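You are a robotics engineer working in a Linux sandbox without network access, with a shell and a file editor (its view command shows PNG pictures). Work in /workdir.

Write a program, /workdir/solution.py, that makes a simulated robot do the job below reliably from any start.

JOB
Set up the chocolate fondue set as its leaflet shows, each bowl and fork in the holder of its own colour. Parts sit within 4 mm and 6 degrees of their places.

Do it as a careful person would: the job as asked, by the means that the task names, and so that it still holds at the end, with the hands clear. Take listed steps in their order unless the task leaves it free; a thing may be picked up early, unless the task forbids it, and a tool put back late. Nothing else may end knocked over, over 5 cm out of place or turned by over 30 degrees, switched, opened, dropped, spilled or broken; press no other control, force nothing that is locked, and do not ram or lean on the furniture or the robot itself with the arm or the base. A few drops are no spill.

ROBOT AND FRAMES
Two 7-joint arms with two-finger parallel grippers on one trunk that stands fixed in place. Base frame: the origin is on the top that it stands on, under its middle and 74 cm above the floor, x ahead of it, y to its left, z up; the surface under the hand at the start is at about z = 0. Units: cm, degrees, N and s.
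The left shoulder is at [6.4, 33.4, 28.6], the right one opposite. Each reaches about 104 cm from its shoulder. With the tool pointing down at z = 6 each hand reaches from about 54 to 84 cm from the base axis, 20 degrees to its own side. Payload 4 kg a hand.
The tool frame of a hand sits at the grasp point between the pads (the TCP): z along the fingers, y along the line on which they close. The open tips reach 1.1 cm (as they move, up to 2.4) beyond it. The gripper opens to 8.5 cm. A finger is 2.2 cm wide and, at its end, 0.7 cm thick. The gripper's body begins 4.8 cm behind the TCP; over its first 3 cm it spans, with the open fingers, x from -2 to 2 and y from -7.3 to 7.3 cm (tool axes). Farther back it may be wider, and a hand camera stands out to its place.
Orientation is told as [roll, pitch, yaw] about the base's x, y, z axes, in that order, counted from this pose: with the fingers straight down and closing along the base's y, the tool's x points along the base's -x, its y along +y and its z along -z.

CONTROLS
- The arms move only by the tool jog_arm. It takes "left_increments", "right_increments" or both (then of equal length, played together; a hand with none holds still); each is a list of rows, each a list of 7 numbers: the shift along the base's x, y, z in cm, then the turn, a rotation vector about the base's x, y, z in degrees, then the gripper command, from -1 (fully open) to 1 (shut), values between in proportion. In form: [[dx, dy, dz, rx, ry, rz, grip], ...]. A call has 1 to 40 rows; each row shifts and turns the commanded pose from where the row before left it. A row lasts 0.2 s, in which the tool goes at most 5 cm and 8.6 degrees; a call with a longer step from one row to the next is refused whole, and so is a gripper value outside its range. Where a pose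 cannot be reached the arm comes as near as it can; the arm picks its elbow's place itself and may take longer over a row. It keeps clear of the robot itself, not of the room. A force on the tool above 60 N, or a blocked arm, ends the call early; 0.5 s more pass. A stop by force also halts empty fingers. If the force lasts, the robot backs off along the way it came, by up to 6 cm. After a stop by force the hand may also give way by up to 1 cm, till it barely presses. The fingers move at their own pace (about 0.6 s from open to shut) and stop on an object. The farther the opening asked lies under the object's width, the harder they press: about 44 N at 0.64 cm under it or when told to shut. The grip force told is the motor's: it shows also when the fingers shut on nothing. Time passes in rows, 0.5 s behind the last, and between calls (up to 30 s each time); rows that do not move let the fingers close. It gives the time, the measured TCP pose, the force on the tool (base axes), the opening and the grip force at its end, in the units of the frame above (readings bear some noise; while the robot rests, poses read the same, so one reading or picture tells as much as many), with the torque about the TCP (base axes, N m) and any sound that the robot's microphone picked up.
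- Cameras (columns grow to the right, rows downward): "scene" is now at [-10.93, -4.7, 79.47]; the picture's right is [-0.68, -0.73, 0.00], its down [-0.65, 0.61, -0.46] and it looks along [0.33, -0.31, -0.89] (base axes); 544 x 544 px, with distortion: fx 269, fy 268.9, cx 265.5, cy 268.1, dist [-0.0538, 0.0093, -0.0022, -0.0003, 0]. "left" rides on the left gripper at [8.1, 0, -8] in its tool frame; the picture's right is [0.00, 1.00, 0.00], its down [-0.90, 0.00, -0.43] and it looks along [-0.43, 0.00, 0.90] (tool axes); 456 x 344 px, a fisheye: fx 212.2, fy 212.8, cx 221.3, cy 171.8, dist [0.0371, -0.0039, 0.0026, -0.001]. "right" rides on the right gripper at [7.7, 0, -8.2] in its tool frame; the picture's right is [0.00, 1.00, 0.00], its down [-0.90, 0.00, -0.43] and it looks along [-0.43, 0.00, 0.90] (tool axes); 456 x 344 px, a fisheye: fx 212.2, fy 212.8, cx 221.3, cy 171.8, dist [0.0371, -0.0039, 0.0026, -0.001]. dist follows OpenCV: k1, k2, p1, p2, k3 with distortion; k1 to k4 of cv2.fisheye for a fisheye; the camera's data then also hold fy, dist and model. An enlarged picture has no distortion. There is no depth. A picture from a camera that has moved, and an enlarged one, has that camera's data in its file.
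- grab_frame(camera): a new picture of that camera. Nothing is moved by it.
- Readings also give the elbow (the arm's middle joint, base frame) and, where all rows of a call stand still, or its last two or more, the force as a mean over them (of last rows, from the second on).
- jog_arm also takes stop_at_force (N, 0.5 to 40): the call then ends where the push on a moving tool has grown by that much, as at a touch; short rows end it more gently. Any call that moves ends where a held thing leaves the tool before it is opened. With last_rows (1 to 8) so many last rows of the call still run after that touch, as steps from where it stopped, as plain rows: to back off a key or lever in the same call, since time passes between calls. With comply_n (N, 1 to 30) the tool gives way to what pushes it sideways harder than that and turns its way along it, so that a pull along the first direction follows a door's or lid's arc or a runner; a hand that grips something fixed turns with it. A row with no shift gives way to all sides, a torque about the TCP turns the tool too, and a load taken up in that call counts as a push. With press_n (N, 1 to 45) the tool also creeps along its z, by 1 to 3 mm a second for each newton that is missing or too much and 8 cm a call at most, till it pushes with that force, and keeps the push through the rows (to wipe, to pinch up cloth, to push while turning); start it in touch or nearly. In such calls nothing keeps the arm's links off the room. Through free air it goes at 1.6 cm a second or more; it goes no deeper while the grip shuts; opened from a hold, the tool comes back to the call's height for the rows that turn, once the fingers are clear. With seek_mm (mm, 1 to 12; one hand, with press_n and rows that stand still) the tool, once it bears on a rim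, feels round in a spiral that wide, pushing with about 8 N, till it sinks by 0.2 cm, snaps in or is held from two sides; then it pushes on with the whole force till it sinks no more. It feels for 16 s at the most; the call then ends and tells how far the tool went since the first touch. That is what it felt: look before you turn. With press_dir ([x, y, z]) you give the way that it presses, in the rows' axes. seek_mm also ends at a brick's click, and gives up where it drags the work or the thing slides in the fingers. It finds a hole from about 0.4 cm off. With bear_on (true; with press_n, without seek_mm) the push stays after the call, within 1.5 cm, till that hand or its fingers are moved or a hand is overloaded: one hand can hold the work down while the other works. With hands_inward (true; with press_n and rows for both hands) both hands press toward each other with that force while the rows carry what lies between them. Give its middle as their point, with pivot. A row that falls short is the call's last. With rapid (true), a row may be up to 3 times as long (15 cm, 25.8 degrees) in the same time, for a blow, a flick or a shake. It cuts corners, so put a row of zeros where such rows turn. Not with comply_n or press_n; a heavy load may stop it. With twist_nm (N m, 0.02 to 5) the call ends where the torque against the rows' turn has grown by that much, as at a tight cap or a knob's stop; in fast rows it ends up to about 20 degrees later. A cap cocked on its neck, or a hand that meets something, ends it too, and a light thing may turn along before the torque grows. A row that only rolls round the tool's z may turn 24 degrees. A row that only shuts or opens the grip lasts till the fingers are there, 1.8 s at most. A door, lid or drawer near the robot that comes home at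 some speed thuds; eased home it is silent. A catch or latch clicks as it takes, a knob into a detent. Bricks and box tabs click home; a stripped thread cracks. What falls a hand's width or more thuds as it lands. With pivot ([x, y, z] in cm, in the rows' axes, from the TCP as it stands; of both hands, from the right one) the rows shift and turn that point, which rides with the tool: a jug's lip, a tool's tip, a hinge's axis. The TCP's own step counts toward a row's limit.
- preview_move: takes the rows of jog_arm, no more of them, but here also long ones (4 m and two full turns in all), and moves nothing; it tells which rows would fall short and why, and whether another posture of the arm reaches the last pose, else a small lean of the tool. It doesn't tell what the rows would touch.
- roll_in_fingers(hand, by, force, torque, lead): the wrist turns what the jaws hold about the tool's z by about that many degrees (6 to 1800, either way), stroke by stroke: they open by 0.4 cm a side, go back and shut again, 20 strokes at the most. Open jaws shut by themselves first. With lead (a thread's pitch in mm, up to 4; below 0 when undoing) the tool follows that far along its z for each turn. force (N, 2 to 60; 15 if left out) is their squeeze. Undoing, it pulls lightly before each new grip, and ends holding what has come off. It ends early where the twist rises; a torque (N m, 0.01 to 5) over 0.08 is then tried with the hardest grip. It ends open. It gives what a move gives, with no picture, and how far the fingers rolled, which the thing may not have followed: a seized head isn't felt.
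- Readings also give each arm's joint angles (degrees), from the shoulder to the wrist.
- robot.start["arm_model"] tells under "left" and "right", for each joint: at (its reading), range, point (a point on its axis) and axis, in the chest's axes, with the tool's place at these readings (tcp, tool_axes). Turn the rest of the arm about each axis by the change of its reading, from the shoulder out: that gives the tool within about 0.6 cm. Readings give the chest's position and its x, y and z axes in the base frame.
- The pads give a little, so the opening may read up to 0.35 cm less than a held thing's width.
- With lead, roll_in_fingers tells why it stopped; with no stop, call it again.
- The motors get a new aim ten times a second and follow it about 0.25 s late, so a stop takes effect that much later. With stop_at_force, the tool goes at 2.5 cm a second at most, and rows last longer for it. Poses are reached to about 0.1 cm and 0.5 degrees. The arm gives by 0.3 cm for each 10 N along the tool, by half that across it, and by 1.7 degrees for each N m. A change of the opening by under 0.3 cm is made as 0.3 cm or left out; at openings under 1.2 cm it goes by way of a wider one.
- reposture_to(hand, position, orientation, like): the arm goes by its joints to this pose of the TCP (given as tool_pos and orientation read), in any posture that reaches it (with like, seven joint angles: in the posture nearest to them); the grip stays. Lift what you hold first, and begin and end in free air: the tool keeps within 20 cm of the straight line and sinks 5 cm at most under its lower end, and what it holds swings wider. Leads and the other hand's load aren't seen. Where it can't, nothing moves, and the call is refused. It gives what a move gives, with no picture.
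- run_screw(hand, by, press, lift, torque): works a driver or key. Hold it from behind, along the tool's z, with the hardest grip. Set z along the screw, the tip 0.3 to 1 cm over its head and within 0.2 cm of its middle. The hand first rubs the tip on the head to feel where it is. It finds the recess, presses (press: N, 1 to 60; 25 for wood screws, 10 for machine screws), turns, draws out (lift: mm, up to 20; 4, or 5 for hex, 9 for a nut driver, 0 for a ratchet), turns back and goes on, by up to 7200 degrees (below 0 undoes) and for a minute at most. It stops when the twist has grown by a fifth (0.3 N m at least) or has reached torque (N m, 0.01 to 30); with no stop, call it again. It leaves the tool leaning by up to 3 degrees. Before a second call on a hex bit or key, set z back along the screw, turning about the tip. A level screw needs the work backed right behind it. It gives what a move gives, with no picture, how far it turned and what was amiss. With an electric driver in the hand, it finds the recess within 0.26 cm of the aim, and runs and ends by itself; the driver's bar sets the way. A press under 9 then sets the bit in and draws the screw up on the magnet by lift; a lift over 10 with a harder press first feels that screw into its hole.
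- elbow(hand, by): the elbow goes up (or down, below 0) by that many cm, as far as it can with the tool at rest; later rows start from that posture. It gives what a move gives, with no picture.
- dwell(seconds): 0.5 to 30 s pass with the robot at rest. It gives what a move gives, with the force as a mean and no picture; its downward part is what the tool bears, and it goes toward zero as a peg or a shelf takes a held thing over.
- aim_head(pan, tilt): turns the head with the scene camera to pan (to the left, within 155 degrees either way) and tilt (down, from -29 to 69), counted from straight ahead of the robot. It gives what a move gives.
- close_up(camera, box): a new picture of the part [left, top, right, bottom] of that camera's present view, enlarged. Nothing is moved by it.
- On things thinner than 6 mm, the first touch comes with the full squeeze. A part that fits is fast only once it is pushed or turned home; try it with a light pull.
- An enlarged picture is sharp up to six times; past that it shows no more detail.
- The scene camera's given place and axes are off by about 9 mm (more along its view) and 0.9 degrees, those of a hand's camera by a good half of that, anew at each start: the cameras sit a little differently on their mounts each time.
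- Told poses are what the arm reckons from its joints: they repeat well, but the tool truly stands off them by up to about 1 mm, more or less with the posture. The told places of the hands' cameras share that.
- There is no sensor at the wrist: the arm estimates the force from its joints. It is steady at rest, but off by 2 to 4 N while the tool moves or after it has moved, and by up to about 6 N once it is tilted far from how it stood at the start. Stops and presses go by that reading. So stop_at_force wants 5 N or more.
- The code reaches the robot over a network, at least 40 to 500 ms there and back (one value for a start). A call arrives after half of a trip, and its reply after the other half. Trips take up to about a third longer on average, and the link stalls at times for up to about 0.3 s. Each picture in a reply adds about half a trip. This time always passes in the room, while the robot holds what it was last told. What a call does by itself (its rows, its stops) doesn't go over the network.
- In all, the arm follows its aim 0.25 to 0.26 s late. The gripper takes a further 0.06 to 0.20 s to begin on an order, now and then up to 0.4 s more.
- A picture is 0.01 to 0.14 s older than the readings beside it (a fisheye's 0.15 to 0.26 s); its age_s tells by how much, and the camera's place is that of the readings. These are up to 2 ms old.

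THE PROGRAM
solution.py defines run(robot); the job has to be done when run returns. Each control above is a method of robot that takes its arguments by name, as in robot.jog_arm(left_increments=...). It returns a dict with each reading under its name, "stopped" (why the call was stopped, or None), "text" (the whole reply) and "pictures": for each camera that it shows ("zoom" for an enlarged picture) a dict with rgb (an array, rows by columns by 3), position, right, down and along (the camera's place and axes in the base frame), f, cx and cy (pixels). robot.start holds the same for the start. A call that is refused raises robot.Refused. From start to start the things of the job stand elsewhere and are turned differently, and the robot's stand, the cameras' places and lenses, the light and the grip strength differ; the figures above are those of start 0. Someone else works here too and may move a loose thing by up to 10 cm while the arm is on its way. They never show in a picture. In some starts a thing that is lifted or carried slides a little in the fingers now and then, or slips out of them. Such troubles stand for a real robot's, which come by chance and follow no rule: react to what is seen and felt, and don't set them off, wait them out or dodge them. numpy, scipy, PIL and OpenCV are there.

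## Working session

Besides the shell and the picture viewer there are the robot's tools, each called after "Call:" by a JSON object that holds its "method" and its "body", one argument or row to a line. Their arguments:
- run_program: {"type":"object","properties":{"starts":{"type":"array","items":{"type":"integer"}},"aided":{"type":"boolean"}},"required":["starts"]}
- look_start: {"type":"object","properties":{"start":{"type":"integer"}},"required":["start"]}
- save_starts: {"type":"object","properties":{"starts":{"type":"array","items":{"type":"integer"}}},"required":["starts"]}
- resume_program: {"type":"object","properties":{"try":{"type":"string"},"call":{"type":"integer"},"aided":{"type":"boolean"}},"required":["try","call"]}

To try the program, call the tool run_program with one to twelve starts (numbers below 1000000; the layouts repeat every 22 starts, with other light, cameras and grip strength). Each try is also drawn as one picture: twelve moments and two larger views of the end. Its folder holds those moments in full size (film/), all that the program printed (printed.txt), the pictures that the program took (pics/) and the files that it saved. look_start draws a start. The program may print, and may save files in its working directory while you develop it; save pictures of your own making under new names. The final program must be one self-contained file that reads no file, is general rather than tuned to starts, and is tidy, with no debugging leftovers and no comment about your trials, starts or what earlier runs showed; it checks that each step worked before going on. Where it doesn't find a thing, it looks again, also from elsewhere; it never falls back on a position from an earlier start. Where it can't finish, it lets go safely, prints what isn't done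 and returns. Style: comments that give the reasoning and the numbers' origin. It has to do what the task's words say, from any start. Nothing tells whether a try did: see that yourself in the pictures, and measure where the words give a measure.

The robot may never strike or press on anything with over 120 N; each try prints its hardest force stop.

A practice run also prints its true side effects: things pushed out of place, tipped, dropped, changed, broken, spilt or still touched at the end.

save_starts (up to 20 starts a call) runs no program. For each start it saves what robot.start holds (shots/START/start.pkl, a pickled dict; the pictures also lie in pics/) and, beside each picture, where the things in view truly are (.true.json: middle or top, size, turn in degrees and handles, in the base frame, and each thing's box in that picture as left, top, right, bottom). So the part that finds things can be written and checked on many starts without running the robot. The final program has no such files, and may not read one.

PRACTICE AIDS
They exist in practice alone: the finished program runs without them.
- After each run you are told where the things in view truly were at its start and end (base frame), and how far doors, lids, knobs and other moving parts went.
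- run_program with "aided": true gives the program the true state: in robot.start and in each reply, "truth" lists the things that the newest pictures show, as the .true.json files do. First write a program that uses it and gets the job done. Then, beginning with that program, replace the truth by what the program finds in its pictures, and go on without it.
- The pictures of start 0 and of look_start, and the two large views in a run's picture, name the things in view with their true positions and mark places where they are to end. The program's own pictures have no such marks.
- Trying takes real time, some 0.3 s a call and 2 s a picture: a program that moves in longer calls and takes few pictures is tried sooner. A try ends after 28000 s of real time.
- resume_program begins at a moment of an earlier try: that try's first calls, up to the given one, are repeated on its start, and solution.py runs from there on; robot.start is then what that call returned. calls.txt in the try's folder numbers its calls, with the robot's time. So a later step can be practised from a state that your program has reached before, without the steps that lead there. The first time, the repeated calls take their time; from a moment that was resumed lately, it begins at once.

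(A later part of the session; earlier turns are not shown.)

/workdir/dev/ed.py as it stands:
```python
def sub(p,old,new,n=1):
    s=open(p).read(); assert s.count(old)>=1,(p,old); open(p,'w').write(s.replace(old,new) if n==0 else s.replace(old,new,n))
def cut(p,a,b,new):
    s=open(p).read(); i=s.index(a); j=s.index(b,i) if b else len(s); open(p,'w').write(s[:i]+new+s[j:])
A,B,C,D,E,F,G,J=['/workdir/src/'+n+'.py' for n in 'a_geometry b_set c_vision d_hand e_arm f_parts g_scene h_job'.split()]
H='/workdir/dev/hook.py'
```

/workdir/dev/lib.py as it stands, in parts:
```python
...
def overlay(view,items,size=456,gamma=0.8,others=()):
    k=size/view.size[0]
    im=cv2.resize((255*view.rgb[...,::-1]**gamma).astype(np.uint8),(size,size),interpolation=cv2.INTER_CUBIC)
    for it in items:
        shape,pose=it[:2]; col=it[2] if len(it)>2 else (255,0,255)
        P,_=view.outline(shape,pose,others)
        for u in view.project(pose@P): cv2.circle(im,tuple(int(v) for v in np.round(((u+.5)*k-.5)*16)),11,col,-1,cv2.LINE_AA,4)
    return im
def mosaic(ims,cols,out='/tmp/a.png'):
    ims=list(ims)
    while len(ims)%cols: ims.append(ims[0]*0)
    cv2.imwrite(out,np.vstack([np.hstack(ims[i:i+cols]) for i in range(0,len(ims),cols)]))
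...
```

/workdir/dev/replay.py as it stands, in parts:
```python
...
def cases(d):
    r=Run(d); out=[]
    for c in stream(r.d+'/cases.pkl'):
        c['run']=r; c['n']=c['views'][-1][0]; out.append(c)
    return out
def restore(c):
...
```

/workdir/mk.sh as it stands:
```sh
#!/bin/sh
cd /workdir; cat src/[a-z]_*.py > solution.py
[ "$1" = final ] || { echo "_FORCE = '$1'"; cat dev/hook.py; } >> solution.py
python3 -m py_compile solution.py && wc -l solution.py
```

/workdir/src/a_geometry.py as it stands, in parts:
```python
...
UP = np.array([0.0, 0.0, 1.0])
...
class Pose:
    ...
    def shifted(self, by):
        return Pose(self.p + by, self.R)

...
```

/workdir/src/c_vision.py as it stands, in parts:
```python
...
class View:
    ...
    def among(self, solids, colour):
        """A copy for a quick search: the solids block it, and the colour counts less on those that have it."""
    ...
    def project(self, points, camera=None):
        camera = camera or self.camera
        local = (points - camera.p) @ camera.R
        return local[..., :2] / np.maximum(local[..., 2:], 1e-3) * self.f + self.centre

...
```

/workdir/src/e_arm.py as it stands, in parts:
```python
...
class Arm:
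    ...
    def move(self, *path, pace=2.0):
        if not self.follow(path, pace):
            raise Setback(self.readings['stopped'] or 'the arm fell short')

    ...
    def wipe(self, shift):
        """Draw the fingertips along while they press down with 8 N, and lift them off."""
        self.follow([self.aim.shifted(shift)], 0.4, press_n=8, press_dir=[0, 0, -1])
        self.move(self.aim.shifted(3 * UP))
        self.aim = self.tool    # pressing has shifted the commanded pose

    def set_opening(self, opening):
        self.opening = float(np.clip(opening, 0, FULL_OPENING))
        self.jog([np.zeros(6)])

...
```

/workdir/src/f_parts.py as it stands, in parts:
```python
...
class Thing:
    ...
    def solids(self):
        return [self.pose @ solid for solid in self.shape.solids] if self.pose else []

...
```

```bash
cd /workdir; grep -v "route top\|cands" runs/021_start12/log.txt | cut -c1-210 | awk '!/jog/ || (NR>8 && NR<20)' | head -60
```

```text
  seat [-0.05 -0.22 -0.1 ] [-0.24  0.14  0.44]
    #16 jog 25 rows t=1176 [ 32.35 -35.33  16.12] F [-2.1, 0.7, -0.8] w 8.53 q [-11  12 -18 126  14  50  36] 
  measure green fork 0.56 [ 19.27 -34.06   2.55] tilt 91.7 vs truth [-0.14  0.1   0.03] tilt 91 foot 1.3 yaw -84
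  REFIND green fork True #18 [ 19.27 -34.06   2.55] tilt 91.7 [([27.0, -35.7, 2.3], 91)] cpu 5.1
== green fork #18 no grip [ 19.27 -34.06   2.55] tilt 91.7 cpu 1.0
== green fork #18 [ 22.21 -34.65   2.55] tilt 91.7 cost 49.0 polar [31.29 -8.51  3.87 -2.98] lean 36 slant 56 w 1.2 way [0.48 0.32 0.82] cpu 1.1
== green fork #18 [ 25.15 -35.25   2.55] tilt 91.7 cost 46.2 polar [34.39 -8.78  3.75 -2.71] lean 45 slant 47 w 1.2 way [0.48 0.32 0.82] cpu 1.2
== green fork #18 [ 28.09 -35.85   2.55] tilt 91.7 cost 44.4 polar [37.39 -9.    3.75 -2.5 ] lean 45 slant 47 w 1.2 way [0. 0. 1.] cpu 1.4
  DRAG 59.2 (np.float64(1.2), 0.8, -0.42, 180, np.int64(54), 0) [ 2.94 -0.6  -0.  ] cpu 3.8
    #19 jog 14 rows t=1188 [ 34.82 -37.2   12.04] F [-1.2, 1.5, -0.9] w 0.89 q [-10  53  -1  86  -1  95  -2] 
  measure green fork 0.91 [ 19.34 -34.01   2.55] tilt 91.5 vs truth [-0.06  0.17  0.04] tilt 91 foot 1.3 yaw -85
    #22 jog 1 rows t=1190 [ 34.9  -37.11  12.03] F [-2.3, 1.3, -1.9] w 0.89 q [-10  53  -1  86  -1  95  -2] 
  DROP
  !! Setback in take : stopped in row 3 (right hand): the held thing left the tool; the commanded pose is now the measured one
  REFIND green fork False #37 None [([29.7, -35.3, 2.2], 90)] cpu 2.6
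  measure green fork 0.70 [ 22.   -33.72   2.19] tilt 90.3 vs truth [-0.1   0.05 -0.06] tilt 90 foot 1.4 yaw 87
  REFIND green fork True #59 [ 22.   -33.72   2.19] tilt 90.3 [([29.7, -35.3, 2.2], 90)] cpu 6.8
== green fork #59 [ 22.   -33.72   2.19] tilt 90.3 cost 48.2 polar [31.07 -6.84  4.21 -4.58] lean 45 slant 45 w 1.2 way [0. 0. 1.] cpu 1.2
  measure green fork 0.87 [ 22.07 -33.69   2.2 ] tilt 90.2 vs truth [-0.03  0.09 -0.03] tilt 90 foot 1.4 yaw 88
  measure green fork 0.89 [ 22.15 -33.71   2.22] tilt 90.2 vs truth [0.05 0.07 0.  ] tilt 90 foot 1.4 yaw 89
  measure green fork 0.87 [ 22.12 -33.7    2.21] tilt 90.1 vs truth [ 0.02  0.08 -0.01] tilt 90 foot 1.4 yaw 89
  !! Setback in hover : it cannot be set in as it is held
  ASIDE -90 9.7 [ 39.28 -71.81   0.88] tilt 90.0 cpu 1.8
  measure green fork 0.58 [ 39.35 -71.88   0.65] tilt 90.3 vs truth [-0.06  0.04  0.01] tilt 90 foot -0.2 yaw -90
  REFIND green fork True #93 [ 39.35 -71.88   0.65] tilt 90.3 [([32.1, -74.5, 0.6], 90)] cpu 5.3
== green fork #93 [ 39.35 -71.88   0.65] tilt 90.3 cost 7.4 polar [ 47.87 -66.22   2.8   85.66] lean 36 slant 54 w 1.2 way [0. 0. 1.] cpu 0.7
  measure green fork 0.74 [ 39.3  -71.86   0.65] tilt 90.4 vs truth [-0.1   0.05 -0.  ] tilt 90 foot -0.2 yaw -89
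  measure green fork 0.66 [ 39.33 -71.98   0.63] tilt 90.3 vs truth [-0.11  0.01 -0.  ] tilt 90 foot -0.2 yaw -90
  measure green fork 0.62 [ 39.34 -72.     0.61] tilt 90.1 vs truth [-0.09 -0.01 -0.01] tilt 90 foot -0.2 yaw -91
  load 0.86 held [10.87 -0.15 10.47] [ 0.49 -0.34 -0.07] slid [-0.04 -0.15  0.08] vs truth [-0.16 -0.01 -0.1 ] tilt 0 foot 11.0 yaw -177 cpu 0.1
  measure board 0.91 [ 24.8  -41.46  -0.05] tilt 0.1 vs truth [-0.2   0.03 -0.05] tilt 0 foot 0.0 yaw -0
  hover errors [0.11 9.4  0.52 0.  ]
  load 0.81 held [10.91 -0.16 10.43] [ 0.51 -0.13 -0.11] slid [-0.   -0.16  0.04] vs truth [-0.2   0.03 -0.09] tilt 1 foot 1.6 yaw -177 cpu 0.1
  measure board 0.85 [ 24.78 -41.49  -0.04] tilt 0.2 vs truth [-0.21  0.01 -0.04] tilt 0 foot 0.0 yaw -0
  measure board 0.91 [ 24.82 -41.47  -0.  ] tilt 0.1 vs truth [-0.17  0.03 -0.  ] tilt 0 foot 0.0 yaw -0
  measure green fork 0.77 [ 26.69 -30.25   1.67] tilt 3.4 vs truth [-0.12  0.1   0.1 ] tilt 5 foot 1.6 yaw -176
  SEAT green fork True [0.33 0.07 3.35 0.  ]
  PUT green fork t=1384
Not done: 
```

```bash
cd /workdir; grep "cands" runs/021_start12/log.txt | cut -c1-250; python3 - <<'E'
import sys; sys.path.insert(0,'dev')
from ed import *
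sub(E,'''        self.move(self.aim.shifted(3 * UP))
''','''        self.set_opening(self.opening + 0.6)
        self.move(self.aim.shifted(3 * UP))
''')
E
python3 - <<'E'
import sys;sys.path.insert(0,'/workdir/dev')
from replay import *
for c in cases('021_start12'):
    if c['kind']=='find_fallen' and c['n']==37:
        j,t,V=restore(c); ims=[]
        for v in V:
            u=v.project(np.array([34.2,-36.2,2.2])); im=overlay(v,[]); cv2.circle(im,tuple(int(x) for x in u*456/v.size[0]),5,(255,0,255)); ims.append(im)
        for v in V:
            m=v.among(j.solids(t),'green').maps['green']; ims.append(cv2.resize(cv2.cvtColor((m*255).astype(np.uint8),cv2.COLOR_GRAY2BGR),(456,456)))
        mosaic(ims,3)
E
python3 dev/resume.py 019_start7 723 'green fork'
```

```text
   cands 0.22 [ 19.4  -33.99   2.93] tilt 93.5; 0.20 [ 19.85 -34.14   2.32] tilt 90.7; 0.19 [ 19.97 -35.9    7.14] tilt 110.0; 0.18 [ 20.05 -35.85   7.32] tilt 110.9;
   cands 0.12 [ 19.28 -34.06   2.58] tilt 91.8; 0.09 [ 19.38 -33.98   1.62] tilt 84.4; 0.07 [ 20.08 -32.87   5.56] tilt 104.5; 0.07 [ 20.07 -32.88   5.52] tilt 104.3;
   cands 0.09 [ 25.53 -35.7   12.07] tilt 131.8; 0.09 [ 25.53 -35.69  12.08] tilt 131.9; 0.07 [ 26.16 -35.94  12.77] tilt 135.4; 0.04 [ 45.47 -40.11   5.78] tilt 103.0;
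   cands 0.21 [ 22.17 -33.48   1.91] tilt 88.4; 0.11 [ 24.36 -35.57  10.49] tilt 124.5; 0.11 [ 24.24 -35.6   10.29] tilt 123.6; 0.11 [ 24.46 -35.62  10.66] tilt 125.2;
   cands 0.17 [ 22.   -33.72   2.15] tilt 90.2; 0.15 [ 22.04 -33.68   1.85] tilt 87.5; 0.08 [ 22.07 -33.43   2.53] tilt 95.2; 0.04 [ 34.12 -32.34  16.27] tilt 160.3;
   cands 0.33 [ 39.47 -72.24   0.53] tilt 89.5; 0.33 [ 39.47 -72.24   0.52] tilt 89.4; 0.33 [ 39.47 -72.24   0.52] tilt 89.4; 0.33 [ 39.47 -72.24   0.53] tilt 89.5;
   cands 0.21 [ 39.35 -71.87   0.62] tilt 90.2; 0.21 [ 39.35 -71.87   0.64] tilt 90.3; 0.21 [ 39.35 -71.87   0.63] tilt 90.2; 0.21 [ 39.35 -71.87   0.64] tilt 90.3;
1775 solution.pyTraceback (most recent call last):
  File "<stdin>", line 3, in <module>
  File "/workdir/dev/replay.py", line 33, in cases
    r=Run(d); out=[]
  File "/workdir/dev/replay.py", line 15, in __init__
    s.mount=tool_pose(st).inverse()@camera_pose(st['pictures']['right'])
                                                ~~~~~~~~~~~~~~^^^^^^^^^
KeyError: 'right'
```

View /tmp/a.png

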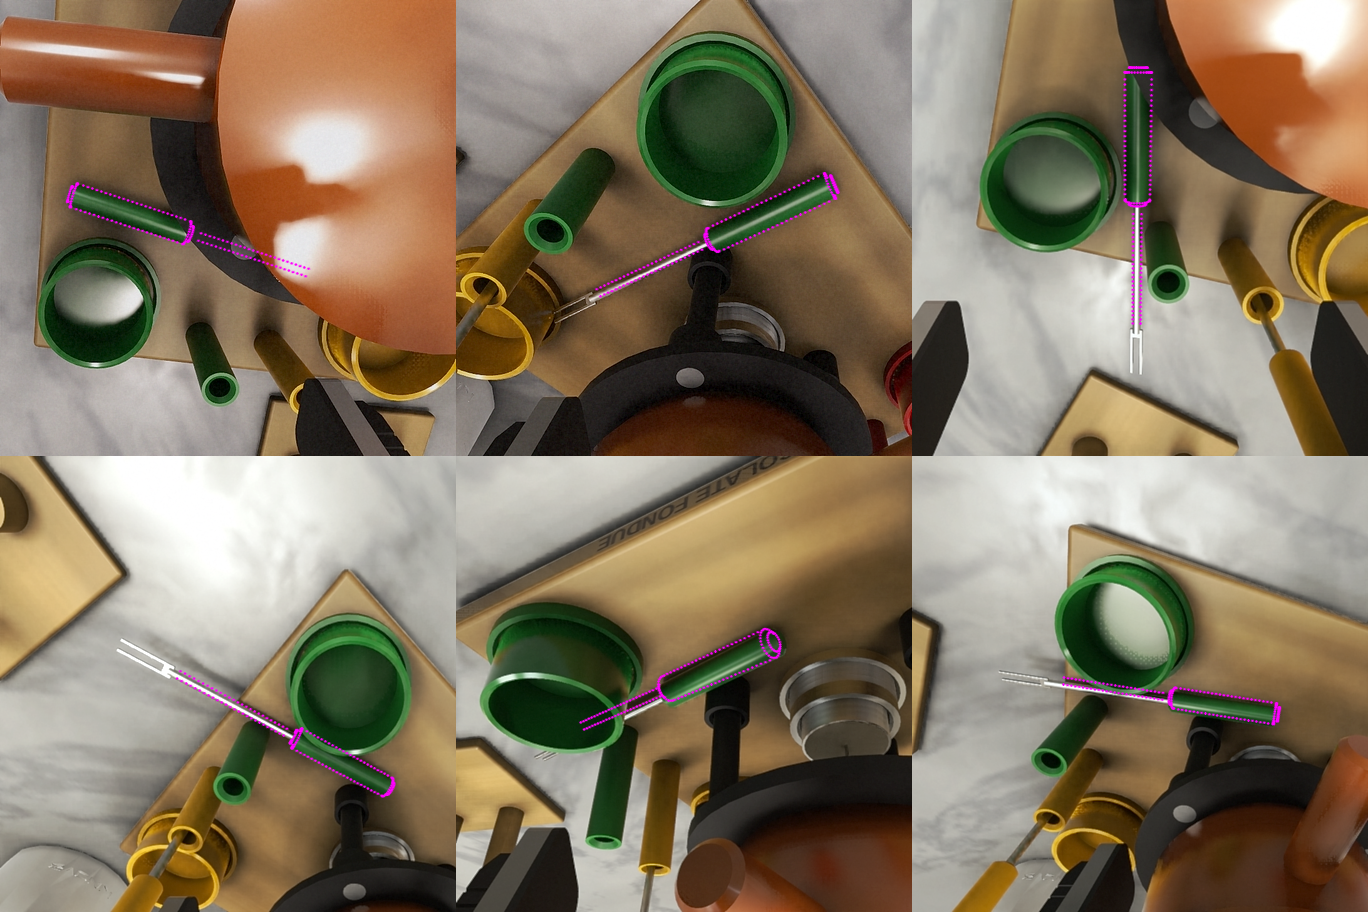

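Call:
{"method": "resume_program", "body": {
  "try": "019_start7",
  "call": 723,
  "aided": true
}}

```text
start 7: the program ran to its end; ended at 1543 s after 99 calls; force stops 0; side effects: none; picture: runs/022_start7/film.png
truly, at the start (base frame, cm): fondue board middle [25.0, -46.5, 3.8], turned 90.0 degrees; burner cup middle [6.3, -53.2, 1.1], turned 15.0 degrees; tea light middle [40.6, -68.3, 0.8], turned 105.0 degrees; stand leg middle [27.5, -21.3, 4.6], turned 74.0 degrees; stand leg middle [28.9, -16.5, 4.6], turned 74.0 degrees; stand leg middle [30.2, -11.7, 4.6], turned 74.0 degrees; pot ring middle [23.8, -76.3, 0.9], turned 93.0 degrees; fondue pot middle [8.5, -71.2, 3.3], turned 13.0 degrees; fondue pot lid middle [39.6, -79.9, 1.8], turned 125.0 degrees; green dip bowl middle [40.9, -28.1, 1.6], turned -61.0 degrees; green fondue fork middle [23.7, -17.4, 8.5], turned 74.0 degrees; yellow dip bowl middle [41.1, -8.9, 1.6], turned -15.0 degrees; yellow fondue fork middle [24.9, -13.0, 8.5], turned 74.0 degrees; red dip bowl middle [41.8, -44.9, 1.6], turned -32.0 degrees; red fondue fork middle [26.2, -8.6, 8.5], turned 74.0 degrees; blue dip bowl middle [39.9, -18.0, 1.6], turned -29.0 degrees
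truly, at the end (base frame, cm): fondue board middle [25.0, -46.5, 3.8], turned 90.0 degrees; burner cup middle [25.1, -46.5, 2.7], turned 45.0 degrees; tea light middle [25.0, -46.5, 3.8], turned 118.0 degrees; stand leg middle [27.5, -42.0, 5.4], turned 60.0 degrees; stand leg middle [19.8, -46.5, 5.4], turned 40.0 degrees; stand leg middle [27.6, -51.0, 5.4], turned 30.0 degrees; pot ring middle [25.0, -46.5, 8.8], turned 90.0 degrees; fondue pot middle [27.6, -46.5, 12.4], turned 90.0 degrees; fondue pot lid middle [25.1, -46.4, 16.9], turned 140.0 degrees; green dip bowl middle [32.6, -37.0, 3.2], turned -60.0 degrees; green fondue fork middle [26.9, -34.9, 9.3], turned 17.0 degrees; yellow dip bowl middle [17.5, -36.9, 3.2], turned 61.0 degrees; yellow fondue fork middle [23.0, -34.9, 9.4], turned -135.0 degrees; red dip bowl middle [32.5, -56.0, 3.2], turned -40.0 degrees; red fondue fork middle [26.9, -57.4, 9.4], turned -173.0 degrees; blue dip bowl middle [17.4, -56.0, 3.2], turned 163.0 degrees
Not done:
```

```bash
cd /workdir; ./mk.sh ''; rm -rf /tmp/src_023; cp -r src /tmp/src_023; cat dev/sum.sh; df -h /workdir | tail -1; du -sh runs
```

```text
1775 solution.py
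#!/bin/sh
for d in /workdir/runs/$1*; do echo $(basename $d) puts $(grep -c PUT $d/log.txt) $(grep PUT $d/log.txt | tail -1 | sed 's/.* t=/t=/') touches $(grep -c 'jog.*force on the tool' $d/log.txt); grep -E 'DROP|REFIND|ASIDE|!! |Error|^==|SEAT.*False' $d/log.txt | sed -e 's/  */ /g' | cut -c1-${2:-170} | awk '/^==/{last=$2" "$3" "$4; next} {print "   ["last"]", $0}'; done
/dev/vda        252G  6.3G   75G   8% /
4.8G	runs
```

Call:
{"method": "run_program", "body": {
  "starts": [13,14,15,16,17,18,19,23],
  "aided": true
}}

```text
start 13: the program ran to its end; ended at 1001 s after 482 calls; force stops 0; side effects: none; picture: runs/023_start13/film.png
truly, at the start (base frame, cm): fondue board middle [25.6, -40.8, 3.8], turned 93.0 degrees; burner cup middle [7.5, -52.3, 1.1], turned 149.0 degrees; tea light middle [41.7, -56.4, 0.8], turned -130.0 degrees; stand leg middle [19.6, -21.0, 4.6], turned 90.0 degrees; stand leg middle [19.6, -16.0, 4.6], turned 90.0 degrees; stand leg middle [19.6, -11.0, 4.6], turned 90.0 degrees; pot ring middle [22.7, -71.2, 0.9], turned 90.0 degrees; fondue pot middle [8.6, -66.0, 3.3], turned -17.0 degrees; fondue pot lid middle [37.4, -69.0, 1.8], turned -91.0 degrees; green dip bowl middle [42.2, -39.6, 1.6], turned 78.0 degrees; green fondue fork middle [14.9, -18.3, 8.5], turned 90.0 degrees; yellow dip bowl middle [41.8, -30.8, 1.6], turned 6.0 degrees; yellow fondue fork middle [14.9, -13.7, 8.5], turned 90.0 degrees; red dip bowl middle [35.8, -7.9, 1.6], turned 54.0 degrees; red fondue fork middle [14.9, -9.1, 8.5], turned 90.0 degrees; blue dip bowl middle [6.9, -17.5, 1.6], turned -163.0 degrees
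truly, at the end (base frame, cm): fondue board middle [25.6, -40.8, 3.8], turned 93.0 degrees; burner cup middle [25.6, -40.7, 2.7], turned -108.0 degrees; tea light middle [25.6, -40.7, 3.8], turned -118.0 degrees; stand leg middle [27.9, -36.1, 5.4], turned 73.0 degrees; stand leg middle [20.3, -41.1, 5.4], turned 64.0 degrees; stand leg middle [28.4, -45.1, 5.4], turned 74.0 degrees; pot ring middle [25.5, -40.7, 8.8], turned 93.0 degrees; fondue pot middle [28.1, -40.5, 12.4], turned 93.0 degrees; fondue pot lid middle [25.7, -40.6, 16.9], turned -66.0 degrees; green dip bowl middle [32.6, -30.8, 3.2], turned 100.0 degrees; green fondue fork middle [26.5, -29.2, 9.4], turned 45.0 degrees; yellow dip bowl middle [17.5, -31.6, 3.2], turned 25.0 degrees; yellow fondue fork middle [22.7, -29.4, 9.3], turned 40.0 degrees; red dip bowl middle [33.7, -49.8, 3.2], turned 93.0 degrees; red fondue fork middle [27.8, -51.7, 9.4], turned -12.0 degrees; blue dip bowl middle [18.6, -50.7, 3.2], turned -32.0 degrees
The fondue set is set up.

start 14: the program ran to its end; ended at 674 s after 399 calls; force stops 0; side effects: none; picture: runs/023_start14/film.png
truly, at the start (base frame, cm): fondue board middle [23.5, -46.3, 3.8], turned 90.0 degrees; burner cup middle [5.8, -45.5, 1.1], turned -90.0 degrees; tea light middle [41.2, -52.2, 0.8], turned -155.0 degrees; stand leg middle [21.4, -24.9, 4.6], turned 71.0 degrees; stand leg middle [23.1, -20.2, 4.6], turned 71.0 degrees; stand leg middle [24.7, -15.5, 4.6], turned 71.0 degrees; pot ring middle [28.6, -69.4, 0.9], turned 90.0 degrees; fondue pot middle [8.2, -71.0, 3.3], turned 5.0 degrees; fondue pot lid middle [34.7, -85.0, 1.8], turned -10.0 degrees; green dip bowl middle [37.0, -27.9, 1.6],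 turned 172.0 degrees; green fondue fork middle [17.8, -20.8, 8.5], turned 71.0 degrees; yellow dip bowl middle [43.7, -44.8, 1.6], turned 79.0 degrees; yellow fondue fork middle [19.4, -16.5, 8.5], turned 71.0 degrees; red dip bowl middle [-2.5, -19.3, 1.6], turned -82.0 degrees; red fondue fork middle [20.9, -12.1, 8.5], turned 71.0 degrees; blue dip bowl middle [37.0, -15.7, 1.6], turned 38.0 degrees
truly, at the end (base frame, cm): fondue board middle [23.5, -46.3, 3.8], turned 90.0 degrees; tea light middle [23.7, -46.3, 3.8], turned -135.0 degrees; stand leg middle [26.1, -41.8, 5.4], turned 60.0 degrees; stand leg middle [18.3, -46.3, 5.4], turned 30.0 degrees; stand leg middle [26.2, -50.8, 5.4], turned 31.0 degrees; pot ring middle [23.6, -46.3, 8.8], turned 91.0 degrees; fondue pot middle [26.1, -46.2, 12.4], turned 90.0 degrees; fondue pot lid middle [23.7, -46.2, 16.9], turned 16.0 degrees; green dip bowl middle [31.1, -36.8, 3.2], turned 178.0 degrees; green fondue fork middle [25.4, -34.8, 9.4], turned 21.0 degrees; yellow dip bowl middle [16.0, -36.8, 3.2], turned 115.0 degrees; yellow fondue fork middle [21.6, -35.5, 9.4], turned 8.0 degrees; red dip bowl middle [31.1, -55.8, 3.2], turned 115.0 degrees; red fondue fork middle [25.3, -57.8, 9.4], turned -22.0 degrees; blue dip bowl middle [16.1, -55.8, 3.2], turned -52.0 degrees; blue fondue fork middle [21.4, -57.9, 9.3], turned -45.0 degrees
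The fondue set is set up.

start 15: the program ran to its end; ended at 651 s after 397 calls; force stops 0; side effects: none; picture: runs/023_start15/film.png
truly, at the start (base frame, cm): fondue board middle [29.8, -42.1, 3.8], turned 171.0 degrees; burner cup middle [27.7, -59.7, 1.1], turned 96.0 degrees; tea light middle [40.7, -61.2, 0.8], turned -136.0 degrees; stand leg middle [14.0, -21.0, 4.6], turned 96.0 degrees; stand leg middle [13.5, -16.1, 4.6], turned 96.0 degrees; stand leg middle [13.0, -11.1, 4.6], turned 96.0 degrees; pot ring middle [22.7, -71.2, 0.9], turned 90.0 degrees; fondue pot middle [7.9, -66.6, 3.3], turned 0.0 degrees; fondue pot lid middle [38.2, -73.0, 1.8], turned -67.0 degrees; green dip bowl middle [39.6, -8.1, 1.6], turned -17.0 degrees; green fondue fork middle [9.0, -18.8, 8.5], turned 96.0 degrees; yellow dip bowl middle [29.6, -7.6, 1.6], turned 115.0 degrees; yellow fondue fork middle [8.5, -14.3, 8.5], turned 96.0 degrees; red dip bowl middle [41.3, -23.8, 1.6], turned 106.0 degrees; red fondue fork middle [8.1, -9.7, 8.5], turned 96.0 degrees; blue dip bowl middle [21.5, -3.2, 1.6], turned 89.0 degrees
truly, at the end (base frame, cm): fondue board middle [29.8, -42.1, 3.8], turned 171.0 degrees; burner cup middle [29.8, -42.1, 2.7], turned 108.0 degrees; tea light middle [29.7, -42.0, 3.8], turned -107.0 degrees; pot ring middle [29.7, -42.0, 8.8], turned 171.0 degrees; fondue pot middle [30.1, -39.6, 12.4], turned 171.0 degrees; fondue pot lid middle [29.6, -41.9, 16.9], turned -35.0 degrees; green dip bowl middle [21.6, -33.1, 3.2], turned 16.0 degrees; green fondue fork middle [19.0, -38.8, 9.4], turned 6.0 degrees; yellow dip bowl middle [19.1, -48.0, 3.2], turned 14.0 degrees; yellow fondue fork middle [18.2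, -42.5, 9.4], turned -27.0 degrees; red dip bowl middle [40.2, -36.1, 3.2], turned 142.0 degrees; red fondue fork middle [40.8, -42.1, 9.4], turned -61.0 degrees; blue dip bowl middle [37.9, -51.0, 3.2], turned 64.0 degrees; blue fondue fork middle [40.5, -45.6, 9.4], turned -7.0 degrees; chocolate door middle [35.0, 20.3, 3.5], turned 90.0 degrees; fork stand middle [10.9, -16.3, 2.9], turned 96.0 degrees
The fondue set is set up.

start 16: the program ran to its end; ended at 656 s after 417 calls; force stops 0; side effects: none; picture: runs/023_start16/film.png
truly, at the start (base frame, cm): fondue board middle [25.3, -40.1, 3.8], turned 89.0 degrees; burner cup middle [3.9, -42.1, 1.1], turned -79.0 degrees; tea light middle [41.6, -47.8, 0.8], turned 160.0 degrees; stand leg middle [18.6, -19.4, 4.6], turned 81.0 degrees; stand leg middle [19.4, -14.5, 4.6], turned 81.0 degrees; stand leg middle [20.2, -9.6, 4.6], turned 81.0 degrees; pot ring middle [23.5, -71.1, 0.9], turned 98.0 degrees; fondue pot middle [10.4, -64.0, 3.3], turned 2.0 degrees; fondue pot lid middle [37.7, -70.8, 1.8], turned 91.0 degrees; green dip bowl middle [41.6, -29.3, 1.6], turned -170.0 degrees; green fondue fork middle [14.4, -16.0, 8.5], turned 81.0 degrees; yellow dip bowl middle [44.8, -20.3, 1.6], turned 56.0 degrees; yellow fondue fork middle [15.1, -11.5, 8.5], turned 81.0 degrees; red dip bowl middle [28.5, -16.8, 1.6], turned 163.0 degrees; red fondue fork middle [15.9, -6.9, 8.5], turned 81.0 degrees; blue dip bowl middle [36.3, -5.1, 1.6], turned 69.0 degrees
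truly, at the end (base frame, cm): fondue board middle [25.3, -40.1, 3.8], turned 89.0 degrees; burner cup middle [25.4, -40.1, 2.7], turned -29.0 degrees; tea light middle [25.4, -40.1, 3.8], turned 148.0 degrees; stand leg middle [27.9, -35.6, 5.4], turned 71.0 degrees; stand leg middle [20.1, -40.1, 5.4], turned 60.0 degrees; stand leg middle [27.9, -44.6, 5.4], turned 40.0 degrees; pot ring middle [25.3, -40.0, 8.8], turned 89.0 degrees; fondue pot middle [27.9, -40.0, 12.4], turned 89.0 degrees; fondue pot lid middle [25.6, -39.9, 16.9], turned 123.0 degrees; green dip bowl middle [33.0, -30.7, 3.2], turned -161.0 degrees; green fondue fork middle [27.4, -28.9, 9.4], turned 30.0 degrees; yellow dip bowl middle [17.9, -30.6, 3.2], turned 61.0 degrees; yellow fondue fork middle [23.7, -29.2, 9.3], turned 20.0 degrees; red dip bowl middle [32.8, -49.7, 3.2], turned 101.0 degrees; red fondue fork middle [27.2, -50.9, 9.3], turned -6.0 degrees; blue dip bowl middle [17.7, -49.6, 3.2], turned 24.0 degrees
The fondue set is set up.

start 17: the program ran to its end; ended at 689 s after 398 calls; force stops 0; side effects: none; picture: runs/023_start17/film.png
truly, at the start (base frame, cm): fondue board middle [25.0, -51.5, 3.8], turned 90.0 degrees; burner cup middle [7.2, -44.3, 1.1], turned 118.0 degrees; tea light middle [41.4, -63.5, 0.8], turned -113.0 degrees; stand leg middle [19.9, -29.4, 4.6], turned 86.0 degrees; stand leg middle [20.2, -24.4, 4.6], turned 86.0 degrees; stand leg middle [20.5, -19.4, 4.6], turned 86.0 degrees; pot ring middle [23.0, -79.8, 0.9], turned 93.0 degrees; fondue pot middle [9.3, -74.0, 3.3], turned -1.0 degrees; fondue pot lid middle [38.2, -85.7, 1.8], turned 3.0 degrees; green dip bowl middle [39.1, -28.9, 1.6], turned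 176.0 degrees; green fondue fork middle [15.4, -26.4, 8.5], turned 86.0 degrees; yellow dip bowl middle [31.4, -32.9, 1.6], turned -102.0 degrees; yellow fondue fork middle [15.6, -21.8, 8.5], turned 86.0 degrees; red dip bowl middle [34.3, -12.6, 1.6], turned 10.0 degrees; red fondue fork middle [15.9, -17.2, 8.5], turned 86.0 degrees; blue dip bowl middle [2.5, -21.6, 1.6], turned 104.0 degrees
truly, at the end (base frame, cm): fondue board middle [25.0, -51.5, 3.8], turned 90.0 degrees; burner cup middle [25.0, -51.5, 2.7], turned 150.0 degrees; tea light middle [24.9, -51.5, 3.8], turned -116.0 degrees; stand leg middle [27.6, -47.0, 5.4], turned 49.0 degrees; stand leg middle [19.8, -51.5, 5.4], turned 30.0 degrees; stand leg middle [27.6, -56.0, 5.4], turned 20.0 degrees; pot ring middle [25.0, -51.5, 8.8], turned 90.0 degrees; fondue pot middle [27.5, -51.5, 12.4], turned 90.0 degrees; fondue pot lid middle [25.0, -51.6, 16.9], turned 22.0 degrees; green dip bowl middle [32.6, -42.0, 3.2], turned -179.0 degrees; green fondue fork middle [27.3, -40.3, 9.4], turned 30.0 degrees; yellow dip bowl middle [17.6, -42.0, 3.2], turned -117.0 degrees; yellow fondue fork middle [22.9, -40.0, 9.4], turned 20.0 degrees; red dip bowl middle [32.5, -61.0, 3.2], turned 45.0 degrees; red fondue fork middle [26.8, -62.6, 9.4], turned 20.0 degrees; blue dip bowl middle [17.4, -61.0, 3.2], turned 166.0 degrees
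The fondue set is set up.

start 18: the program ran to its end; ended at 766 s after 399 calls; force stops 0; side effects: none; picture: runs/023_start18/film.png
truly, at the start (base frame, cm): fondue board middle [25.0, -31.5, 3.8], turned 90.0 degrees; burner cup middle [25.1, -49.6, 1.1], turned 142.0 degrees; tea light middle [40.6, -46.7, 0.8], turned 24.0 degrees; stand leg middle [19.7, -10.3, 4.6], turned 85.0 degrees; stand leg middle [20.1, -5.4, 4.6], turned 85.0 degrees; stand leg middle [20.6, -0.4, 4.6], turned 85.0 degrees; pot ring middle [22.0, -62.3, 0.9], turned 95.0 degrees; fondue pot middle [7.9, -57.6, 3.3], turned 2.0 degrees; fondue pot lid middle [38.1, -60.1, 1.8], turned -138.0 degrees; green dip bowl middle [41.0, -25.3, 1.6], turned -146.0 degrees; green fondue fork middle [15.2, -7.2, 8.5], turned 85.0 degrees; yellow dip bowl middle [29.4, -2.3, 1.6], turned -2.0 degrees; yellow fondue fork middle [15.6, -2.6, 8.5], turned 85.0 degrees; red dip bowl middle [44.2, -10.8, 1.6], turned -143.0 degrees; red fondue fork middle [16.0, 1.9, 8.5], turned 85.0 degrees; blue dip bowl middle [7.3, -21.0, 1.6], turned 56.0 degrees
truly, at the end (base frame, cm): fondue board middle [25.0, -31.5, 3.8], turned 90.0 degrees; burner cup middle [25.0, -31.5, 2.7], turned -169.0 degrees; tea light middle [25.0, -31.5, 3.8], turned 41.0 degrees; stand leg middle [27.6, -27.0, 5.4], turned 99.0 degrees; stand leg middle [19.8, -31.5, 5.4], turned 99.0 degrees; stand leg middle [27.6, -36.0, 5.4], turned 90.0 degrees; pot ring middle [25.0, -31.6, 8.8], turned -150.0 degrees; fondue pot middle [27.5, -31.5, 12.4], turned 91.0 degrees; fondue pot lid middle [25.0, -31.5, 16.9], turned -88.0 degrees; green dip bowl middle [32.5, -21.9, 3.2], turned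 -139.0 degrees; green fondue fork middle [26.5, -20.2, 9.4], turned 39.0 degrees; yellow dip bowl middle [17.5, -22.0, 3.2], turned 64.0 degrees; yellow fondue fork middle [23.4, -20.5, 9.4], turned 51.0 degrees; red dip bowl middle [32.6, -41.0, 3.2], turned 167.0 degrees; red fondue fork middle [26.9, -42.3, 9.3], turned -8.0 degrees; blue dip bowl middle [17.6, -41.0, 3.2], turned -70.0 degrees
The fondue set is set up.

start 19: the program ran to its end; ended at 685 s after 330 calls; force stops 0; side effects: none; picture: runs/023_start19/film.png
truly, at the start (base frame, cm): fondue board middle [24.3, -34.5, 3.8], turned 86.0 degrees; burner cup middle [40.3, -42.5, 1.1], turned 0.0 degrees; tea light middle [33.1, -53.9, 0.8], turned 102.0 degrees; stand leg middle [15.7, -9.9, 4.6], turned 84.0 degrees; stand leg middle [16.3, -4.9, 4.6], turned 84.0 degrees; stand leg middle [16.8, 0.1, 4.6], turned 84.0 degrees; pot ring middle [22.0, -62.5, 0.9], turned 94.0 degrees; fondue pot middle [7.5, -58.1, 3.3], turned -175.0 degrees; fondue pot lid middle [37.9, -65.8, 1.8], turned -36.0 degrees; green dip bowl middle [35.1, -9.0, 1.6], turned 33.0 degrees; green fondue fork middle [11.3, -6.7, 8.5], turned 84.0 degrees; yellow dip bowl middle [28.6, 3.3, 1.6], turned 149.0 degrees; yellow fondue fork middle [11.8, -2.1, 8.5], turned 84.0 degrees; red dip bowl middle [5.2, -23.0, 1.6], turned 117.0 degrees; red fondue fork middle [12.3, 2.5, 8.5], turned 84.0 degrees; blue dip bowl middle [41.7, -18.5, 1.6], turned -154.0 degrees
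truly, at the end (base frame, cm): fondue board middle [24.3, -34.5, 3.8], turned 86.0 degrees; burner cup middle [24.4, -34.6, 2.7], turned 11.0 degrees; tea light middle [40.4, 2.5, 1.9], turned -150.0 degrees; stand leg middle [15.7, -9.9, 4.6], turned 84.0 degrees; stand leg middle [16.3, -4.9, 4.6], turned 84.0 degrees; stand leg middle [16.8, 0.1, 4.6], turned 84.0 degrees; pot ring middle [22.0, -62.5, 0.9], turned 94.0 degrees; fondue pot middle [7.5, -58.1, 3.3], turned -175.0 degrees; fondue pot lid middle [37.9, -65.8, 1.8], turned -36.0 degrees; green dip bowl middle [35.1, -9.0, 1.6], turned 33.0 degrees; green fondue fork middle [11.3, -6.7, 8.5], turned 84.0 degrees; yellow dip bowl middle [28.6, 3.3, 1.6], turned 149.0 degrees; yellow fondue fork middle [11.8, -2.1, 8.5], turned 84.0 degrees; red dip bowl middle [5.2, -23.0, 1.6], turned 117.0 degrees; red fondue fork middle [12.3, 2.5, 8.5], turned 84.0 degrees; blue dip bowl middle [41.7, -18.5, 1.6], turned -154.0 degrees
Not done: tea light, leg 1, leg 2, leg 3, pot ring, blue bowl, red bowl, yellow bowl, green bowl, po

start 23: the program ran to its end; ended at 927 s after 510 calls; force stops 0; side effects: none; picture: runs/023_start23/film.png
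truly, at the start (base frame, cm): fondue board middle [25.7, -42.1, 3.8], turned 89.0 degrees; burner cup middle [4.6, -44.0, 1.1], turned 25.0 degrees; tea light middle [41.3, -55.8, 0.8], turned -71.0 degrees; stand leg middle [23.4, -16.6, 4.6], turned 81.0 degrees; stand leg middle [24.2, -11.7, 4.6], turned 81.0 degrees; stand leg middle [25.0, -6.8, 4.6], turned 81.0 degrees; pot ring middle [22.5, -71.7, 0.9], turned 84.0 degrees; fondue pot middle [7.1, -65.3, 3.3], turned 0.0 degrees; fondue pot lid middle [38.6, -67.6, 1.8], turned -30.0 degrees; green dip bowl middle [33.6, -6.9, 1.6], turned 4.0 degrees; green fondue fork middle [19.2, -13.2, 8.5], turned 81.0 degrees; yellow dip bowl middle [39.8, -15.0, 1.6], turned -14.0 degrees; yellow fondue fork middle [19.9, -8.7, 8.5], turned 81.0 degrees; red dip bowl middle [8.8, -12.9, 1.6], turned -46.0 degrees; red fondue fork middle [20.6, -4.1, 8.5], turned 81.0 degrees; blue dip bowl middle [43.8, -37.7, 1.6], turned 32.0 degrees
truly, at the end (base frame, cm): fondue board middle [25.7, -42.1, 3.8], turned 89.0 degrees; tea light middle [25.7, -42.1, 3.8], turned -69.0 degrees; stand leg middle [28.4, -37.7, 5.4], turned 68.0 degrees; stand leg middle [20.5, -42.0, 5.4], turned 58.0 degrees; stand leg middle [28.2, -46.6, 5.4], turned 39.0 degrees; pot ring middle [25.7, -42.1, 8.8], turned 89.0 degrees; fondue pot middle [28.3, -42.2, 12.4], turned 88.0 degrees; fondue pot lid middle [25.9, -42.1, 16.9], turned -14.0 degrees; green dip bowl middle [33.4, -32.8, 3.2], turned -14.0 degrees; green fondue fork middle [28.0, -31.2, 9.4], turned 39.0 degrees; yellow dip bowl middle [18.4, -32.3, 3.2], turned -25.0 degrees; yellow fondue fork middle [24.1, -30.6, 9.4], turned -22.0 degrees; red dip bowl middle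 [33.1, -51.7, 3.2], turned -143.0 degrees; red fondue fork middle [27.3, -53.7, 9.4], turned -5.0 degrees; blue dip bowl middle [18.0, -51.5, 3.2], turned -17.0 degrees; blue fondue fork middle [23.4, -53.5, 9.4], turned -21.0 degrees
The fondue set is set up.
```

```bash
cd /workdir; dev/sum.sh 023 150; grep -h leant runs/023*/log.txt | cut -c1-200
```

```text
023_start13 puts 16 t=980 touches 14
   [burner cup #26]  !! Setback in take : it is not where it was
   [burner cup #26]  REFIND burner cup True #54 [ 7.46 -52.33 -0.09] tilt 0.6 [([7.5, -52.3, 1.1], 0)] cpu 9.0
   [burner cup #54]  !! Setback in take : it is not where it was
   [burner cup #54]  REFIND burner cup True #80 [ 7.44 -52.36 -0.09] tilt 1.2 [([7.5, -52.3, 1.1], 0)] cpu 8.2
   [burner cup #80]  !! Setback in take : it is not where it was
   [burner cup #80]  REFIND burner cup True #107 [ 7.46 -52.35 -0.09] tilt 0.6 [([7.5, -52.3, 1.1], 0)] cpu 8.2
023_start14 puts 16 t=657 touches 12
023_start15 puts 16 t=635 touches 11
023_start16 puts 16 t=640 touches 11
   [green bowl #222]  DROP
   [green bowl #222]  !! Setback in travel : stopped in row 1 (right hand): the held thing left the tool; the commanded pose is now the measured one
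   [green bowl #222]  REFIND green bowl True #250 [ 41.34 -29.26 -0.04] tilt 0.4 [([41.4, -29.2, 1.6], 0)] cpu 5.7
023_start17 puts 16 t=672 touches 14
023_start18 puts 16 t=746 touches 14
023_start19 puts 1 t=90 touches 5
   [tea light #45]  !! Setback in take : the fingers met something
   [tea light #45]  REFIND tea light True #69 [ 33.04 -53.87 1.61] tilt 179.2 [([33.1, -53.9, 0.8], 0)] cpu 7.6
   [tea light #69]  !! Setback in hover : it cannot be set in as it is held
   [tea light #69]  REFIND tea light True #99 [ 32.96 -53.85 1.63] tilt 179.2 [([33.0, -53.9, 0.8], 0)] cpu 7.7
   [tea light #99]  !! Setback in hover : it cannot be set in as it is held
   [tea light #99]  REFIND tea light True #129 [ 32.97 -53.83 1.65] tilt 179.5 [([33.0, -53.9, 0.8], 0)] cpu 8.2
   [tea light #129]  !! Setback in hover : it cannot be set in as it is held
   [tea light #129]  ASIDE -90 44.5 [40.39 1.45 1.84] tilt 90.0 cpu 3.3
   [tea light #129]  REFIND tea light False #158 None [([40.4, 2.5, 1.9], 90)] cpu 3.5
   [tea light #129]  REFIND tea light False #179 None [([40.4, 2.5, 1.9], 90)] cpu 8.9
   [tea light #129]  REFIND tea light False #194 None [([40.4, 2.5, 1.9], 90)] cpu 8.5
   [tea light #129]  !! Setback in look_for : the tea light was not found
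   [tea light #129]  REFIND tea light False #212 None [([40.4, 2.5, 1.9], 90)] cpu 5.7
   [tea light #129]  REFIND tea light False #227 None [([40.4, 2.5, 1.9], 90)] cpu 7.2
   [tea light #129]  !! Setback in look_for : the tea light was not found
   [tea light #129]  REFIND tea light False #245 None [([40.4, 2.5, 1.9], 90)] cpu 4.2
   [tea light #129]  REFIND tea light False #260 None [([40.4, 2.5, 1.9], 90)] cpu 6.6
   [tea light #129]  !! Setback in look_for : the tea light was not found
   [tea light #129]  REFIND tea light False #278 None [([40.4, 2.5, 1.9], 90)] cpu 4.3
   [tea light #129]  REFIND tea light False #293 None [([40.4, 2.5, 1.9], 90)] cpu 9.0
   [tea light #129]  !! Setback in look_for : the tea light was not found
   [tea light #129]  REFIND tea light False #312 None [([40.4, 2.5, 1.9], 90)] cpu 3.7
   [tea light #129]  REFIND tea light False #327 None [([40.4, 2.5, 1.9], 90)] cpu 7.3
   [tea light #129]  !! Setback in look_for : the tea light was not found
   [tea light #129]  !! GAVE UP tea light t=685
023_start23 puts 16 t=908 touches 17
   [blue bowl #168]  !! Setback in take : the fingers met something
   [blue bowl #168]  REFIND blue bowl True #192 [ 41.78 -35.06 -0.08] tilt 0.2 [([41.7, -35.1, 1.6], 0)] cpu 5.0
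   [yellow fork #367]  DROP
   [yellow fork #367]  !! Setback in travel : stopped in row 7 (right hand): the held thing left the tool; the commanded pose is now the measured one
   [yellow fork #367]  REFIND yellow fork True #397 [25.7 -8.04 0.99] tilt 91.8 [([33.0, -5.6, 0.8], 91)] cpu 3.5
   [yellow fork #397]  !! Setback in hover : it cannot be set in as it is held
   [yellow fork #397]  ASIDE -90 11.0 [ 37.28 -70.28 0.61] tilt 90.0 cpu 1.6
   [yellow fork #397]  REFIND yellow fork True #431 [ 37.36 -70.47 0.92] tilt 91.8 [([29.9, -72.9, 0.6], 90)] cpu 4.5
```

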